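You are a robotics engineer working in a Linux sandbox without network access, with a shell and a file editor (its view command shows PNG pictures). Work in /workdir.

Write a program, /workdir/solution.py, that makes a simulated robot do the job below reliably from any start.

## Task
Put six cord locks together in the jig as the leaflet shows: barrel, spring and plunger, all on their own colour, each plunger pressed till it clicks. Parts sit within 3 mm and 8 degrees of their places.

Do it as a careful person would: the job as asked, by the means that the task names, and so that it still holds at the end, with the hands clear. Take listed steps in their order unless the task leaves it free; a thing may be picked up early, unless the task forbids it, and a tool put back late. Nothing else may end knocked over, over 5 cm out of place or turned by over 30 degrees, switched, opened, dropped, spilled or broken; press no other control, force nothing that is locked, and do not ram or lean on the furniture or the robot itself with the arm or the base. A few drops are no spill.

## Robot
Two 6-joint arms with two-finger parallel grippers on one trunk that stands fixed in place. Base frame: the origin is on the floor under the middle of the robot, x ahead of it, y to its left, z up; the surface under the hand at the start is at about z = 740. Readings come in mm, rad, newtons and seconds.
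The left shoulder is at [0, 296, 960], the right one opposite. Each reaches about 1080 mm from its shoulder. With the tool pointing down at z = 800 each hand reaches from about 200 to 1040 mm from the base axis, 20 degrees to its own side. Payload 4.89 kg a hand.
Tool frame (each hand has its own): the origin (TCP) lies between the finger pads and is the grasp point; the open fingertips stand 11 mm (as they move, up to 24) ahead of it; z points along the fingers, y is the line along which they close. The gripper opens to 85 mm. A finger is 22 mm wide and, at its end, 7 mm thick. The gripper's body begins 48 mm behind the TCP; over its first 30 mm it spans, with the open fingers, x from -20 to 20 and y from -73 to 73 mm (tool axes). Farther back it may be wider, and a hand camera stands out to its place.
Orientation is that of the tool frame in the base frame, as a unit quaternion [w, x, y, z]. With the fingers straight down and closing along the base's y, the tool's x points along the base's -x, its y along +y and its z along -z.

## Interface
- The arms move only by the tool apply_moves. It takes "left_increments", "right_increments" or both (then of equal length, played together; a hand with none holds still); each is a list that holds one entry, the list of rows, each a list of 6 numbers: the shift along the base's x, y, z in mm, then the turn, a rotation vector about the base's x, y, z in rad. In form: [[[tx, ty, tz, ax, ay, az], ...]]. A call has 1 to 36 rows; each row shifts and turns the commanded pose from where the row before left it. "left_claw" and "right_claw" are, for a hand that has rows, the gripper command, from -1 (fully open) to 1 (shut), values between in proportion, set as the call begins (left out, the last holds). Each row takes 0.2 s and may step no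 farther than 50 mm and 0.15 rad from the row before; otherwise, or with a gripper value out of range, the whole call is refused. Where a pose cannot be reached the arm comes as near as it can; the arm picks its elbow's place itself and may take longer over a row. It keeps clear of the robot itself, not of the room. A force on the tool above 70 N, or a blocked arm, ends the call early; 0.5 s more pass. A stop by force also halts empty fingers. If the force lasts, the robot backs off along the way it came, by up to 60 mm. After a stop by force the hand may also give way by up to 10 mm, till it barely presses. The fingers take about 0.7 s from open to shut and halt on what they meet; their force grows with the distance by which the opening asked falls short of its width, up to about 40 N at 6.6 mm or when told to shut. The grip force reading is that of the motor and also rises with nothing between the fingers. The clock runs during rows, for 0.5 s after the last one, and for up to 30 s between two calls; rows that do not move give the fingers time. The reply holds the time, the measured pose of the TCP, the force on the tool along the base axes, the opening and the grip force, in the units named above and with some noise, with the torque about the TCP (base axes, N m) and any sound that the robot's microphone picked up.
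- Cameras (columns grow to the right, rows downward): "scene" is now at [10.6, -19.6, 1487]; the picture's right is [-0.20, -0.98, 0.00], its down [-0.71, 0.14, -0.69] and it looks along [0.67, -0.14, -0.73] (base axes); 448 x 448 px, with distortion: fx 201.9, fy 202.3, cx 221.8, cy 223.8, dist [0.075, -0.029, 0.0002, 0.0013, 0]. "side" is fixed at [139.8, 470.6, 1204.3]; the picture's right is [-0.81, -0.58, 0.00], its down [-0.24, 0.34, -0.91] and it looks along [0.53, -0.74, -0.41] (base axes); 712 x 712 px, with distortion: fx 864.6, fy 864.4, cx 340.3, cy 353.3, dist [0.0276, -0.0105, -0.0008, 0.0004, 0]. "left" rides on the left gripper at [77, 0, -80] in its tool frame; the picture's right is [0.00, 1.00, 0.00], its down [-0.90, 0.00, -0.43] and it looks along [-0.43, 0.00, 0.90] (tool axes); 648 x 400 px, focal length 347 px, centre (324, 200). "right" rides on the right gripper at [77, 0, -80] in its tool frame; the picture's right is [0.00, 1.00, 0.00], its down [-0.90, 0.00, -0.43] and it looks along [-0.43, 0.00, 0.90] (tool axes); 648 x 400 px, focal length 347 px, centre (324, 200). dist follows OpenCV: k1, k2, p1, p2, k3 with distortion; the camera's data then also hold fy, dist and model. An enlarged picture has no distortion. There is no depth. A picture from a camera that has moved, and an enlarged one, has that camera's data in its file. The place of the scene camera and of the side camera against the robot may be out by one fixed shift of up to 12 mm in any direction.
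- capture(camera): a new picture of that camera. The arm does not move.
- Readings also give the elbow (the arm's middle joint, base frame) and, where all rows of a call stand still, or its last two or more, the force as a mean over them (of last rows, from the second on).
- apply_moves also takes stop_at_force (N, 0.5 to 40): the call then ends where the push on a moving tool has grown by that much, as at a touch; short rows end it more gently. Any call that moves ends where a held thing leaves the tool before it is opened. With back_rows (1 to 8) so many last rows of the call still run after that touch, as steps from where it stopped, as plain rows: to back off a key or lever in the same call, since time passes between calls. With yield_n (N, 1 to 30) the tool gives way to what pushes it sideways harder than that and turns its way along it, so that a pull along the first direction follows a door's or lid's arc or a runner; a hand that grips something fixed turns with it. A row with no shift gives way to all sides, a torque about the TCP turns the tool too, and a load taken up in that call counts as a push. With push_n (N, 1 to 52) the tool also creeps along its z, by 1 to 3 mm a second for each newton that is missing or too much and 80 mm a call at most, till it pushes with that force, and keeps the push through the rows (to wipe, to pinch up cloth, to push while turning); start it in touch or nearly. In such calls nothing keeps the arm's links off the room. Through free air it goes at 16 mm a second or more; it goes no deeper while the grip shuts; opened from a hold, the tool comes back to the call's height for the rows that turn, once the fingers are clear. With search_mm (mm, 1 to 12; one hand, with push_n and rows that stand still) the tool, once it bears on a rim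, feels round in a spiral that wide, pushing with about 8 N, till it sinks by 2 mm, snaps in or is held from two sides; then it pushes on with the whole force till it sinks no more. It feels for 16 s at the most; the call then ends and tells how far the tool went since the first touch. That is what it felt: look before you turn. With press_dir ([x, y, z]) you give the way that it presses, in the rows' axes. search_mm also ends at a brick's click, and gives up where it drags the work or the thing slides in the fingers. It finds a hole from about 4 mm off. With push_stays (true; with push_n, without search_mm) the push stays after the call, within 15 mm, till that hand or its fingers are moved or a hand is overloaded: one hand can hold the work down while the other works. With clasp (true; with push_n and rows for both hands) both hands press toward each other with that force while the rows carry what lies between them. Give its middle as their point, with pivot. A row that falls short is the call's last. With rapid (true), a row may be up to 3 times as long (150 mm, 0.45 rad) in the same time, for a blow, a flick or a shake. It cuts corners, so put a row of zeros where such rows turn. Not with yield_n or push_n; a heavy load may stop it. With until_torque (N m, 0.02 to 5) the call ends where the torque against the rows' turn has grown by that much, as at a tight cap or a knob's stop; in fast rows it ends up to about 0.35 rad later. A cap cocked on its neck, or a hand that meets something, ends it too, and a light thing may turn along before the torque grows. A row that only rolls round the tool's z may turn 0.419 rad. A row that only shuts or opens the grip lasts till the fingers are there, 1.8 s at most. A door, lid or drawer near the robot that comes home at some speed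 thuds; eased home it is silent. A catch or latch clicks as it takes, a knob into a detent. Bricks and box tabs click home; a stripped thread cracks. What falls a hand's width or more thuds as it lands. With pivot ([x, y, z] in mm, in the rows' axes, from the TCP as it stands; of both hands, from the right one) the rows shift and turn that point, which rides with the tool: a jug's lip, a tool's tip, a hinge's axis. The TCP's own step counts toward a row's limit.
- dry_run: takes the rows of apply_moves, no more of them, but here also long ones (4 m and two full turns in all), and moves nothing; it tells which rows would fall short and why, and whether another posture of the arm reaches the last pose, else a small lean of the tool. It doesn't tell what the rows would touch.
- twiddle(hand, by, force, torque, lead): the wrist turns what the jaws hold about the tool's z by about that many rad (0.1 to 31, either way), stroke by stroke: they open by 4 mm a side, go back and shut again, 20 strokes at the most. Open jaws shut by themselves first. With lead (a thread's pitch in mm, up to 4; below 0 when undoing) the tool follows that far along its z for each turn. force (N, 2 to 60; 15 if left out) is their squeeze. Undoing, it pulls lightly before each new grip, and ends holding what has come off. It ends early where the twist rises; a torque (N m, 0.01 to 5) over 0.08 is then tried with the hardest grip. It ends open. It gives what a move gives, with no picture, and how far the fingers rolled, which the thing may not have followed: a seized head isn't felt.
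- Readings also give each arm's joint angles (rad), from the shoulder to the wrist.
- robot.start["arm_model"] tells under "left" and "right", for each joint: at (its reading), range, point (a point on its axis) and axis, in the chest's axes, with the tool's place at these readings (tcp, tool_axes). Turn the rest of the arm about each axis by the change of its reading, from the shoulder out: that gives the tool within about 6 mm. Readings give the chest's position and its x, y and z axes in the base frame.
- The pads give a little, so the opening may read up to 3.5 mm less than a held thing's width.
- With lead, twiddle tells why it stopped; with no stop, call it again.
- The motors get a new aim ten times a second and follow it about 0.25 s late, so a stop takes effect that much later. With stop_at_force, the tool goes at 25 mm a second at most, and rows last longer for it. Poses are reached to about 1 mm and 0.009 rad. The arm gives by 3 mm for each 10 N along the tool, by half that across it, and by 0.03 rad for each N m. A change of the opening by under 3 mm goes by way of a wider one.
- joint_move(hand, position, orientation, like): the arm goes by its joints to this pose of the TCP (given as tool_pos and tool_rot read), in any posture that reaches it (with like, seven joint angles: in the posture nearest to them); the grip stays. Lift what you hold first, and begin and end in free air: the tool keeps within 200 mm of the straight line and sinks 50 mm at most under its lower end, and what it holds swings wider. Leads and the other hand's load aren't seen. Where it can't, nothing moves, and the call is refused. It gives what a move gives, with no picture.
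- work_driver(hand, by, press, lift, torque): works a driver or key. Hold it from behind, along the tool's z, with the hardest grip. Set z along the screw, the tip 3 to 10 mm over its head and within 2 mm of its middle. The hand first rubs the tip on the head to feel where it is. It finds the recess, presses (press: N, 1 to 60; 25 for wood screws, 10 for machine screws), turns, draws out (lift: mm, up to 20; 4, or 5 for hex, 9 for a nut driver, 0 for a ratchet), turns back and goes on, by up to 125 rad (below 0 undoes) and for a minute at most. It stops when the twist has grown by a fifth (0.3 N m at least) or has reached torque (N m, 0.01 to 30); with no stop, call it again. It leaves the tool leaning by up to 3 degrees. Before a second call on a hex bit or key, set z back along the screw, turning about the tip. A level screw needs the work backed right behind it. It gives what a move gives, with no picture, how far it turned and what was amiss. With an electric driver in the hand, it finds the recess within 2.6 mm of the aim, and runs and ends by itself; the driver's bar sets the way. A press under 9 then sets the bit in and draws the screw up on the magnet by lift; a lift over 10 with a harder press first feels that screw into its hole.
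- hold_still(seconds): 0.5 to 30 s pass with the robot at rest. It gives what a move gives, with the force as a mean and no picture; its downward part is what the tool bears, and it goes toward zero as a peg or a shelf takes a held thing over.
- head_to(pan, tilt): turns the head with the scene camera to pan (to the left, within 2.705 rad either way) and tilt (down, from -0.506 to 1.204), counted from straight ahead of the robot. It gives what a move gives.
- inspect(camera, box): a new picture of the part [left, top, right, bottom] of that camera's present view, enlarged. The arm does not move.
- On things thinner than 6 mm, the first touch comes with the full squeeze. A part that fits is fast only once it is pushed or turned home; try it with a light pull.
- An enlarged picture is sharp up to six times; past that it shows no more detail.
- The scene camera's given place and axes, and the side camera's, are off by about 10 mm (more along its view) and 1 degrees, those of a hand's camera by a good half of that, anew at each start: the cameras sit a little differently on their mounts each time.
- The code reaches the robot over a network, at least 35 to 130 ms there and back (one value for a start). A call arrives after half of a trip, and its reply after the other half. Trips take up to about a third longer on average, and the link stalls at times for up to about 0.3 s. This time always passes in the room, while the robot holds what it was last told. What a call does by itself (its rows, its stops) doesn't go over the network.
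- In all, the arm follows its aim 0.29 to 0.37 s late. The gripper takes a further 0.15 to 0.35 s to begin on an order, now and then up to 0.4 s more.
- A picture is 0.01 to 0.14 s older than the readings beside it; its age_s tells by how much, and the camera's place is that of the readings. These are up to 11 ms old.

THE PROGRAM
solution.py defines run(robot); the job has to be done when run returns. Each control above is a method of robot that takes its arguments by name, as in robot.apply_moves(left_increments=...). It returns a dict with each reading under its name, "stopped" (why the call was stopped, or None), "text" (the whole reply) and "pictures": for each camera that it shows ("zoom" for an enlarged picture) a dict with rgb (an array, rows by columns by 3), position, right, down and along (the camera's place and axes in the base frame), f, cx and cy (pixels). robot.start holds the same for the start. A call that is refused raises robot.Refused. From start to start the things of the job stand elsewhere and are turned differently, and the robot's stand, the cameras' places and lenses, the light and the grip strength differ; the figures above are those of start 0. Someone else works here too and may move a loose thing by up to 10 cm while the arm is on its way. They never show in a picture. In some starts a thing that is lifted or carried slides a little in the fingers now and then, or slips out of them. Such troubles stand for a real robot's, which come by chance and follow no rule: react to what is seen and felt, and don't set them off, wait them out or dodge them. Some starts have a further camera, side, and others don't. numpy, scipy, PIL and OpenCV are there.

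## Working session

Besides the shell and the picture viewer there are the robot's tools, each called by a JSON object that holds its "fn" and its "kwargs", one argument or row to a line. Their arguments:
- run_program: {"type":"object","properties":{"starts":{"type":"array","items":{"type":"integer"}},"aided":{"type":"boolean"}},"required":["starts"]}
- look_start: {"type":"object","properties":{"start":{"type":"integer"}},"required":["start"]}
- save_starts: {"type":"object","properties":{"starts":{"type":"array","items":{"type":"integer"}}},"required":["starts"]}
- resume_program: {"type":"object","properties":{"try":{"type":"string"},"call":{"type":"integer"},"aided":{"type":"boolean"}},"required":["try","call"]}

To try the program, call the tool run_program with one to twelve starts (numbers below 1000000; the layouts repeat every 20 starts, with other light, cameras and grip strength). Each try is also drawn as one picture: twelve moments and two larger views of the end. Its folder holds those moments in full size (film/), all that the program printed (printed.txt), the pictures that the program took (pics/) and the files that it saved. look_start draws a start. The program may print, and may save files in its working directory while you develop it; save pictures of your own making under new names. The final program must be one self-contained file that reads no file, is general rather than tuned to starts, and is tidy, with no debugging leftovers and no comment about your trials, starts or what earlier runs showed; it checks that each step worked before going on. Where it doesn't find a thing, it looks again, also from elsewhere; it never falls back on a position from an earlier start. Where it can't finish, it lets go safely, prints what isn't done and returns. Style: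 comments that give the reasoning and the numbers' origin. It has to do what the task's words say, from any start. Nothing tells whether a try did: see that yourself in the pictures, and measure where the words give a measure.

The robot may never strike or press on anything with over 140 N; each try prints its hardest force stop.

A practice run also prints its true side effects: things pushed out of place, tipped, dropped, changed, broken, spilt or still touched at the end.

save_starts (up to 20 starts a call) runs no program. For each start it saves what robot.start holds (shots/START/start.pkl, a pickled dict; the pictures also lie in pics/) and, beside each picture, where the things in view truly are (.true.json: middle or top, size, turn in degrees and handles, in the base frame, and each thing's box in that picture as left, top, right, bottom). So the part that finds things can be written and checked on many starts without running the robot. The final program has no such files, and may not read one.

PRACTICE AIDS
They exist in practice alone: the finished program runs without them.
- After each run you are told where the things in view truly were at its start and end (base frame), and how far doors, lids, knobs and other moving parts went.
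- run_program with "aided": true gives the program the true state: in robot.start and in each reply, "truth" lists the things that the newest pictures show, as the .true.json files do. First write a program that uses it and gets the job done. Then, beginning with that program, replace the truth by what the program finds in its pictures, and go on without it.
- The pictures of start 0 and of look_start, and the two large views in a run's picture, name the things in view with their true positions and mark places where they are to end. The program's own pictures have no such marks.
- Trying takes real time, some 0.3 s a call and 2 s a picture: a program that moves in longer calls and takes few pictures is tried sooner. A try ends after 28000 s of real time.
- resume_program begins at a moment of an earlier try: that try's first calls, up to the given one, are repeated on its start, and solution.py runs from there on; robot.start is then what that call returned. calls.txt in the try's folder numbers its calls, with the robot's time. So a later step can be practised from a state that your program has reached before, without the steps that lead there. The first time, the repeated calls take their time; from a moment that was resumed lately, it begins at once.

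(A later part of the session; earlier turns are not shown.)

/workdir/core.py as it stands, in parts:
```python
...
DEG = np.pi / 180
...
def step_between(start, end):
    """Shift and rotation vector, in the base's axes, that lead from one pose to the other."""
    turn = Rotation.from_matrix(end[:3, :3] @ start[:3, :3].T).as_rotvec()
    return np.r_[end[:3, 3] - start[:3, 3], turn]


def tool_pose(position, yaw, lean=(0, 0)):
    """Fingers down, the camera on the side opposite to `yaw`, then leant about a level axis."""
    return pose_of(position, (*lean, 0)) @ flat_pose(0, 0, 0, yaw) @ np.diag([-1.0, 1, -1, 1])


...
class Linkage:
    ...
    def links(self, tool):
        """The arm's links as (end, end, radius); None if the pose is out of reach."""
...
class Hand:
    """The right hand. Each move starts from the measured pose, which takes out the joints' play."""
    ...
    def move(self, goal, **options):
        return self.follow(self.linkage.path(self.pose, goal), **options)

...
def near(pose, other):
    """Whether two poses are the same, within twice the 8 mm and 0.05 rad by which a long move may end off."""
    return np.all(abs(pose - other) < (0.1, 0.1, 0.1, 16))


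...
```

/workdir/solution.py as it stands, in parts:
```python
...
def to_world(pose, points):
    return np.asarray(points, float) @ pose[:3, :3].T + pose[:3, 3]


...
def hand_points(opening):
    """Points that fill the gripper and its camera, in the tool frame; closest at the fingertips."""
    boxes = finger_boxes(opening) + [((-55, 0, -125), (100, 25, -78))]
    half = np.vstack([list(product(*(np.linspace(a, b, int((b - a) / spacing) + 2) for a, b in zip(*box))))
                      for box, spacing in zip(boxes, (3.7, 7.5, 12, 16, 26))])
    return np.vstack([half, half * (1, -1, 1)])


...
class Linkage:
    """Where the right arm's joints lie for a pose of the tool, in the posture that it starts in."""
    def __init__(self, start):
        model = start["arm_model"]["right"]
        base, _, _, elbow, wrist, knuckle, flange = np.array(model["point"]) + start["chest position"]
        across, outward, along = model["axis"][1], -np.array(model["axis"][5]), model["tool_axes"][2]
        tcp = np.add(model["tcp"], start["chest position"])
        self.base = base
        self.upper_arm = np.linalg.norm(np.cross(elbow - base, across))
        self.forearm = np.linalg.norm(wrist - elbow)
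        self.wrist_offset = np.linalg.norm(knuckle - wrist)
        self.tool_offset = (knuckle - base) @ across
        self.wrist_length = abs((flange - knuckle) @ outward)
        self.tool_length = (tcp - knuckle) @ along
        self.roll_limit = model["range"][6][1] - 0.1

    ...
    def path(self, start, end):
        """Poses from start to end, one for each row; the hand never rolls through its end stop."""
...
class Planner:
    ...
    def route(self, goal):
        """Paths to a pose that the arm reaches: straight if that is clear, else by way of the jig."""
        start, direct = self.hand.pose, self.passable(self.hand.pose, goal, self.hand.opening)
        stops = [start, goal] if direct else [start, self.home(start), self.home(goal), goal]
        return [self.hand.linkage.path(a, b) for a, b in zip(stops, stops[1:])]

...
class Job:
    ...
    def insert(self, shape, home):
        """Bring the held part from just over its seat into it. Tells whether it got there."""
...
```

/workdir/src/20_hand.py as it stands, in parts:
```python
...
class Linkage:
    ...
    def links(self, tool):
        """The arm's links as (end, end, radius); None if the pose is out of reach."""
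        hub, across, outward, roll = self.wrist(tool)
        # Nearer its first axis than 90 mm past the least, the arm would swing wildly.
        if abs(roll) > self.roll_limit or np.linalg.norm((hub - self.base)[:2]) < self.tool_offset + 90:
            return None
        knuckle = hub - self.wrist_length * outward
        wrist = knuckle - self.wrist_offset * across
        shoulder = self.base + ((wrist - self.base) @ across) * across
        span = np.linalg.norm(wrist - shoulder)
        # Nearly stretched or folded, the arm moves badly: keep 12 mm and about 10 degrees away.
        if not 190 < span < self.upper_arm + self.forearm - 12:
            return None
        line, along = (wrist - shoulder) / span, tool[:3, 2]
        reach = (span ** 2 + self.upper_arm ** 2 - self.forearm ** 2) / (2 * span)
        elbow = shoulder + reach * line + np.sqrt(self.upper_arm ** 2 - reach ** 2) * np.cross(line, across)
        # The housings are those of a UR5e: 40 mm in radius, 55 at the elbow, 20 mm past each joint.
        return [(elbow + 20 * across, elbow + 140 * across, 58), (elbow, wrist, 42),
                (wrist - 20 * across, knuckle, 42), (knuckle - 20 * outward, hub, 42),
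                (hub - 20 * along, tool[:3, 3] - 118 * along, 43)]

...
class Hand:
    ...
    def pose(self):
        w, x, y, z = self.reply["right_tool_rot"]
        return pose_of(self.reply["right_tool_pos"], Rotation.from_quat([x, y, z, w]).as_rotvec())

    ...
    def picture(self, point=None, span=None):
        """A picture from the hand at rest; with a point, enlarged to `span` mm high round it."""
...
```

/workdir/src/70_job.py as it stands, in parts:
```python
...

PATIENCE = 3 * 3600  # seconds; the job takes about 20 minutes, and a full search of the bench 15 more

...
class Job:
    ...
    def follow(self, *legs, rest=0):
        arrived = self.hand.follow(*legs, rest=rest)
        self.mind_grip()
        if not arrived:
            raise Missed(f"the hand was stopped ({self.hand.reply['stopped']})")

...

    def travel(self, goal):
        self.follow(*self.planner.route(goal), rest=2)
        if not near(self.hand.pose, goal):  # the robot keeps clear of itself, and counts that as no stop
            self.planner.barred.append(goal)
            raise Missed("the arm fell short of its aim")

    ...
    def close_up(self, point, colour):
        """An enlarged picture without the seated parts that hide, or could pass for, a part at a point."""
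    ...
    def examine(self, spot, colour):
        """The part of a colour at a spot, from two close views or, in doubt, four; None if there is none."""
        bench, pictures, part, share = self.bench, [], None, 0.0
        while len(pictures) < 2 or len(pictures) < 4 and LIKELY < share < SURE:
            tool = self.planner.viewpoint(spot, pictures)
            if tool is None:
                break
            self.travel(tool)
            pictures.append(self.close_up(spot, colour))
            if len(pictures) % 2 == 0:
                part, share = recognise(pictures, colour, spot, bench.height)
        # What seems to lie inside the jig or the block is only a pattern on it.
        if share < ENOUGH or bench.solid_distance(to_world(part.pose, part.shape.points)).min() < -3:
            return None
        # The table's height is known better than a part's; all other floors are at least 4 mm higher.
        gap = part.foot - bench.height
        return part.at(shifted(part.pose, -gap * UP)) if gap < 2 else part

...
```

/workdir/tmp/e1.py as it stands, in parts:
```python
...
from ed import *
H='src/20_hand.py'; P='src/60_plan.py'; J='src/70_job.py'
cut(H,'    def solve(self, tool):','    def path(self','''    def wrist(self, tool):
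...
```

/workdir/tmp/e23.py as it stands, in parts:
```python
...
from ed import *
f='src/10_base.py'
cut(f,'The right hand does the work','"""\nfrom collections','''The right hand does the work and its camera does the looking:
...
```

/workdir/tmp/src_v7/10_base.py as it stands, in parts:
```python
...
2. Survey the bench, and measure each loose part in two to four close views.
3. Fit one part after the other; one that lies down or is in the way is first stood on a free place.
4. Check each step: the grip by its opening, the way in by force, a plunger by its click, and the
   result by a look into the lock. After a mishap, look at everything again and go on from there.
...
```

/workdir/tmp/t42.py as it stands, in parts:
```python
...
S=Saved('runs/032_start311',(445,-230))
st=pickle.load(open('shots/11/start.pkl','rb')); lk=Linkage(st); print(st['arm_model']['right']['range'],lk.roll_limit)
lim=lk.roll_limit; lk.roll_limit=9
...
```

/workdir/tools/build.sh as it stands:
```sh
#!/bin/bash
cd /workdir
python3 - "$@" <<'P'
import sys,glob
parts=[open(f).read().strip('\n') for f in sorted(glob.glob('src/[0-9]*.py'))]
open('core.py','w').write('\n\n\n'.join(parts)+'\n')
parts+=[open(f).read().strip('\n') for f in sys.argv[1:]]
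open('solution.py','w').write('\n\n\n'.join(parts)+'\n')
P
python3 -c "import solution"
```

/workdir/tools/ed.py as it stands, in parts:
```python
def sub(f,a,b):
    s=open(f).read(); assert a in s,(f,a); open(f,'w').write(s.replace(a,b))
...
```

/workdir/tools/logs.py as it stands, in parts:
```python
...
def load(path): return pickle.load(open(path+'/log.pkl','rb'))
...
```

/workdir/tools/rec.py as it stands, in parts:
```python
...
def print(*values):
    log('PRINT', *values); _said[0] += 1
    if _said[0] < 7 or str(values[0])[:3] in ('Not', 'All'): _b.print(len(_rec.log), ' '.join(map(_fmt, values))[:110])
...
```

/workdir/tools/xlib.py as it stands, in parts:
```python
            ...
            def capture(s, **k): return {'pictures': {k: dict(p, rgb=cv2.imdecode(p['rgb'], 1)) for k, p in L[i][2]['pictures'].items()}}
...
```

```bash
cd /workdir && cat > tmp/x10.py <<'P'
def run(robot):
    hand = Hand(robot); here = np.array(robot.start["left_tool_pos"], float)
    for n, park in enumerate(((350, 520, 1100), (350, 680, 1100), (230, 720, 1120))):
        shift = np.array(park) - here; rows = int(np.linalg.norm(shift) / 35) + 1
        r = robot.apply_moves(left_increments=[[[*(shift / rows).tolist(), 0, 0, 0]] * rows]); here = np.array(r["left_tool_pos"], float)
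        if n == 0: hand.move(tool_pose((425, -50, 900), 0), rest=2)
        out = []
        for x in (215, 280, 360):
            for y in (200, 260, 320):
                cell = ''
                for yaw in (-90, 0, 90):
                    t = robot.dry_run(right_increments=[[step_between(hand.pose, tool_pose((x, y, 830), yaw * DEG)).tolist()]])["text"]
                    cell += 'A' if 'other arm' in t else 's' if 'short by' in t else '.'
                    if cell[-1] == 's': last = t
                out.append(cell)
            out.append('|')
        print(here, r["left_elbow"], r["stopped"], ' '.join(out))
    print(t[:300])
    robot.capture(camera="scene")
P
tools/build.sh tmp/x10.py
```

```text
(no output)
```

{"fn": "run_program", "kwargs": {
  "starts": [11]
}}

```text
start 11: the program ran to its end; ended at 17 s after 86 calls; force stops 0; side effects: none; picture: runs/035_start11/film.png
truly, at the start (base frame, mm): lock barrel middle [225.0, -187.0, 758.0], turned -120.0 degrees; barrel spring middle [407.0, -101.0, 750.0], turned -160.0 degrees; lock barrel middle [226.0, -49.0, 758.0], turned -173.0 degrees; barrel spring middle [531.0, -213.0, 750.0], turned 37.0 degrees; lock barrel middle [458.0, -85.0, 758.0], turned 43.0 degrees; barrel spring middle [475.0, -277.0, 756.0], turned -28.0 degrees; lock barrel middle [579.0, -203.0, 758.0], turned 80.0 degrees; barrel spring middle [270.0, -392.0, 750.0], turned 87.0 degrees; lock barrel middle [569.0, -268.0, 758.0], turned -99.0 degrees; barrel spring middle [416.0, -337.0, 750.0], turned 61.0 degrees; lock barrel middle [366.0, -25.0, 762.0], turned 26.0 degrees; barrel spring middle [311.0, -128.0, 750.0], turned -100.0 degrees; oval plunger middle [552.0, -106.0, 754.0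], turned -13.0 degrees; oval plunger middle [592.0, -513.0, 754.0], turned 138.0 degrees; oval plunger middle [569.0, -578.0, 754.0], turned -80.0 degrees; oval plunger middle [336.0, -337.0, 754.0], turned 172.0 degrees
truly, at the end (base frame, mm): lock barrel middle [225.0, -187.0, 758.0], turned -120.0 degrees; barrel spring middle [407.0, -101.0, 750.0], turned -160.0 degrees; lock barrel middle [226.0, -49.0, 758.0], turned -173.0 degrees; barrel spring middle [531.0, -213.0, 750.0], turned 37.0 degrees; lock barrel middle [458.0, -85.0, 758.0], turned 43.0 degrees; barrel spring middle [475.0, -277.0, 756.0], turned -28.0 degrees; lock barrel middle [579.0, -203.0, 758.0], turned 80.0 degrees; barrel spring middle [270.0, -392.0, 750.0], turned 87.0 degrees; lock barrel middle [569.0, -268.0, 758.0], turned -99.0 degrees; barrel spring middle [416.0, -337.0, 750.0], turned 61.0 degrees; lock barrel middle [366.0, -25.0, 762.0], turned 26.0 degrees; barrel spring middle [311.0, -128.0, 750.0], turned -100.0 degrees; oval plunger middle [552.0, -106.0, 754.0], turned -13.0 degrees; oval plunger middle [592.0, -513.0, 754.0], turned 138.0 degrees; oval plunger middle [569.0, -578.0, 754.0], turned -80.0 degrees; oval plunger middle [336.0, -337.0, 754.0], turned 172.0 degrees
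[ 352.   519.6 1099.7] [-86.8, 262.2, 1328.5] None A.. AAA AAA | ... .A. AAA | ... ... ... |
[ 347.8  683.2 1099.6] [9.7, 306.7, 1366.7] None A.. AAA AAA | ... ... AAA | ... ... ... |
[ 229.8  718.4 1119.4] [50.6, 243.5, 1347.0] None ... AAA AAA | ... ... AAA | ... ... ... |
every row is in reach
```

```bash
cd /workdir && cp tmp/solution_v7.py solution.py; cat > tmp/t47.py <<'P'
import sys; sys.path.insert(0,'tools')
from saved import *
st=pickle.load(open('shots/11/start.pkl','rb')); lk=Linkage(st)
print(np.round(st['arm_model']['left']['point'][:2]),lk.base.round())
R=["A.. AAA AAA ... .A. AAA ... ... ...","A.. AAA AAA ... ... AAA ... ... ...","... AAA AAA ... ... AAA ... ... ..."]
R=[r.replace(' ','') for r in R]; rows=[]
poses=[(tool_pose((x,y,830),yaw*DEG),(x,y,yaw),''.join(r[i] for r in R)) for i,(x,y,yaw) in enumerate(product((215,280,360),(200,260,320),(-90,0,90)))]
poses+=[(tool_pose((323,265,860),0),'edge','E'),(tool_pose((266,220,858),30*DEG),'edge','E')]
S=np.array([0,296,960.])
for t,n,r in poses:
    L=lk.links(t)
    d=[np.linalg.norm(np.linspace(a,b,12)-S,axis=1).min()-rad for a,b,rad in L]; h=np.linalg.norm(to_world(t,hand_points(85))-S,axis=1).min()
    print(n,r,np.round(d).astype(int).tolist(),round(h))
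P
python3 tmp/t47.py
```

```text
[[ 60. 420.   0.]
 [-15. 304.   0.]] [  60. -420.  960.]
(215, 200, -90) AA. [521, 348, 234, 219, 192] 169
(215, 200, 0) ... [521, 348, 234, 219, 192] 135
(215, 200, 90) ... [521, 348, 234, 219, 192] 169
(215, 260, -90) AAA [478, 317, 201, 197, 175] 152
(215, 260, 0) AAA [478, 317, 201, 197, 175] 116
(215, 260, 90) AAA [478, 317, 201, 197, 175] 152
(215, 320, -90) AAA [430, 295, 179, 179, 173] 151
(215, 320, 0) AAA [430, 295, 179, 179, 173] 115
(215, 320, 90) AAA [430, 295, 179, 179, 173] 151
(280, 200, -90) ... [508, 391, 270, 268, 253] 226
(280, 200, 0) ... [508, 391, 270, 268, 253] 194
(280, 200, 90) ... [508, 391, 270, 268, 253] 226
(280, 260, -90) ... [466, 364, 244, 244, 239] 214
(280, 260, 0) A.. [466, 364, 244, 244, 239] 180
(280, 260, 90) ... [466, 364, 244, 244, 239] 214
(280, 320, -90) AAA [419, 344, 227, 224, 238] 213
(280, 320, 0) AAA [419, 344, 227, 224, 238] 180
(280, 320, 90) AAA [419, 344, 227, 224, 238] 213
(360, 200, -90) ... [493, 445, 323, 321, 330] 301
(360, 200, 0) ... [493, 445, 323, 321, 330] 270
(360, 200, 90) ... [493, 445, 323, 321, 330] 301
(360, 260, -90) ... [451, 423, 303, 299, 319] 292
(360, 260, 0) ... [451, 423, 303, 299, 319] 260
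(360, 260, 90) ... [451, 423, 303, 299, 319] 292
(360, 320, -90) ... [404, 404, 291, 285, 318] 291
(360, 320, 0) ... [404, 404, 291, 285, 318] 260
(360, 320, 90) ... [404, 404, 291, 285, 318] 291
edge E [467, 402, 285, 283, 282] 223
edge E [511, 380, 264, 261, 234] 197
```

```bash
cd /workdir && python3 - <<'P'
import sys; sys.path.insert(0,'tools')
from ed import *
J='src/70_job.py'
sub(J,'''    def travel(self, goal):
        self.follow(*self.planner.route(goal), rest=2)
        if not near(self.hand.pose, goal):  # the robot keeps clear of itself, and counts that as no stop
''','''    def approach(self, goal):
        """Go as near to a pose as the robot will. That does for a look, as a picture has its own pose."""
        self.follow(*self.planner.route(goal), rest=2)

    def travel(self, goal):
        self.approach(goal)
        if not near(self.hand.pose, goal):  # the robot keeps clear of itself, and counts that as no stop
''')
sub(J,'''            self.travel(tool)
            pictures.append(self.close_up(spot, colour))''','''            self.approach(tool)
            pictures.append(self.close_up(spot, colour))''')
sub(J,'''                    self.travel(tool)
                    pictures.append(self.hand.picture())''','''                    self.approach(tool)
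                    pictures.append(self.hand.picture())''')
sub(J,"PATIENCE = 3 * 3600  # seconds; the job takes about 20 minutes, and a full search of the bench 15 more","PATIENCE = 3 * 3600  # seconds; a minute for each part leaves time for about ten searches of the whole bench")
sub('src/10_base.py',"3. Fit one part after the other; one that lies down or is in the way is first stood on a free place.\n","3. Fit one part after the other; one that lies down or is in the way is first stood on a free place,\n   and one that the fingers can't get round is first drawn into the open.\n")
sub('src/20_hand.py',"        # Nearer its first axis than 90 mm past the least, the arm would swing wildly.\n","        # Nearer its first axis than that, the arm would swing wildly.\n")
P
tools/build.sh; cp -r src tmp/src_v8; cp solution.py tmp/solution_v8.py; diff tmp/solution_v7.py solution.py | grep -v '^<' | cut -c1-125 | grep '^>' | head -150; python3 -m pyflakes solution.py 2>/dev/null; awk 'length>120' solution.py | wc -l
```

```text
> 3. Fit one part after the other; one that lies down or is in the way is first stood on a free place,
>    and one that the fingers can't get round is first drawn into the open.
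>     def wrist(self, tool):
>         """The wrist's hub, the axes of its first two joints, and the last joint's angle."""
>         pan = np.arctan2(y, x) - np.arcsin(min(self.tool_offset / np.hypot(x, y), 1))
>         return hub, across, outward, np.arctan2(-tool[:3, 0] @ np.cross(outward, along), -tool[:3, 0] @ outward)
> 
>     def links(self, tool):
>         """The arm's links as (end, end, radius); None if the pose is out of reach."""
>         hub, across, outward, roll = self.wrist(tool)
>         # Nearer its first axis than that, the arm would swing wildly.
>         if abs(roll) > self.roll_limit or np.linalg.norm((hub - self.base)[:2]) < self.tool_offset + 90:
>             return None
>         line, along = (wrist - shoulder) / span, tool[:3, 2]
>         return [(elbow + 20 * across, elbow + 140 * across, 58), (elbow, wrist, 42),
>                 (wrist - 20 * across, knuckle, 42), (knuckle - 20 * outward, hub, 42),
>                 (hub - 20 * along, tool[:3, 3] - 118 * along, 43)]
>         roll = self.wrist(end)[3] - self.wrist(start)[3]
>         turn = roll + wrapped(yaw1 - yaw0 - roll)
>     def crown(self):
>         return to_world(self.pose, self.shape.points)[:, 2].max()
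> 
>     @property
> def near(pose, other):
>     """Whether two poses are the same, within twice the 8 mm and 0.05 rad by which a long move may end off."""
>     return np.all(abs(pose - other) < (0.1, 0.1, 0.1, 16))
> 
> 
>         self.barred = []  # poses that the arm has fallen short of
>         links = self.hand.linkage.links(tool)
>         if links is None or any(near(tool, pose) for pose in self.barred):
>             return False
>         if any(min(a[2], b[2]) - radius < self.bench.height + HEADROOM for a, b, radius in links[:-1]):
>         bodies = [(np.linspace(a, b, 6), radius + 10) for a, b, radius in links]
>     def rake(self, part):
>         """A pose with the shut fingertips on top of a part, and a shift that draws it into the open; or None."""
>         def clear(tool):
>             return self.fits(tool, 0) and self.room(shifted(tool, -2 * UP), 0, 0, part) > 1.2
> 
>         bench, turns, tools = self.bench, np.arange(0, 360, 7.5) * DEG, []
>         for lean, axis, turn in product(LEANS, np.eye(2), turns):
>             tool = flat_pose(0, 0, 0, turn) @ tool_pose((0, 0, 0), 0, lean * DEG * axis)
>             edges = to_world(tool, lattice((-11, 0, 11), (-7, 0, 7), tip_depth(0)))
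>             lowest = edges[edges[:, 2] < edges[:, 2].min() + 0.1].mean(0)
>             tool = shifted(tool, np.r_[part.middle[:2], part.crown] - lowest)
>             if self.height(tool, 0) > part.crown - bench.height - 0.5 and clear(tool):  # the tips touch first
>                 tools.append(tool)
>         # The way, 45 mm, is longer than any part. It crosses nothing, ends on bare table, and leads
>         # away from what is tall.
>         shifts = 45 * np.c_[np.cos(turns), np.sin(turns), 0 * turns]
>         ways = np.r_[part.middle[:2], bench.height + 3] + np.linspace(0.2, 1.3, 12)[:, None, None] * shifts
>         room = bench.room(ways.reshape(-1, 3), [part]).reshape(len(ways), -1).min(0)
>         bare = bench.read(bench.bare, ways[5:]).min(0)
>         merit = np.minimum(bare, 20) + bench.read(bench.tall, part.middle + shifts) / 2
>         for k, tool in product(np.argsort(-merit), tools):
>             if room[k] > 2 and bare[k] > 10 and all(clear(shifted(tool, share * shifts[k])) for share in (1, 0.5)):
>                 if self.reaches(tool, 0):
>                     return tool, shifts[k]
>         return None
> 
> PATIENCE = 3 * 3600  # seconds; a minute for each part leaves time for about ten searches of the whole bench
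> 
> 
>     def approach(self, goal):
>         """Go as near to a pose as the robot will. That does for a look, as a picture has its own pose."""
>     def travel(self, goal):
>         self.approach(goal)
>         if not near(self.hand.pose, goal):  # the robot keeps clear of itself, and counts that as no stop
>             self.planner.barred.append(goal)
>             raise Missed("the arm fell short of its aim")
> 
>             self.approach(tool)
>                     self.approach(tool)
>         top = part.crown - self.bench.height
>     def rake(self, part):
>         """Draw a part out of a nook with the shut fingertips. Tells whether there was a way to."""
>         hand, plan = self.hand, self.planner.rake(part)
>         if plan is None:
>             return False
>         tool, shift = plan
>         hand.set_opening(0)
>         self.travel(self.planner.above(tool, 0))
>         self.hover(tool[:3, 3] + 6 * UP, 0.9)
>         if self.lower(tool[:3, 3] - 7 * UP, force=3, step=1):  # over a barrel, the tips may hook in without a touch
>             hand.send([(0, 0, -2, 0, 0, 0)])  # the arm gives by 2 mm at about 6 N
>         hand.feel(shift, force=20, step=3)
>         self.rise()
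>         return True
> 
>         if any(self.move_aside(part) for part in dict.fromkeys(awkward + neighbours)
>                if not part.parked and part not in hindering):
>             return True
>         # The last resort may not help, so it counts as a dead end, after which all is looked at afresh.
>         for part in dict.fromkeys(awkward):
>             if not part.parked and self.rake(part):
>                 break
>         return False
>         for _ in range(100):  # 18 parts, each moved up to three times, and repeats after mishaps
>             if not locks or self.hand.reply["clock"] > PATIENCE:
0
```

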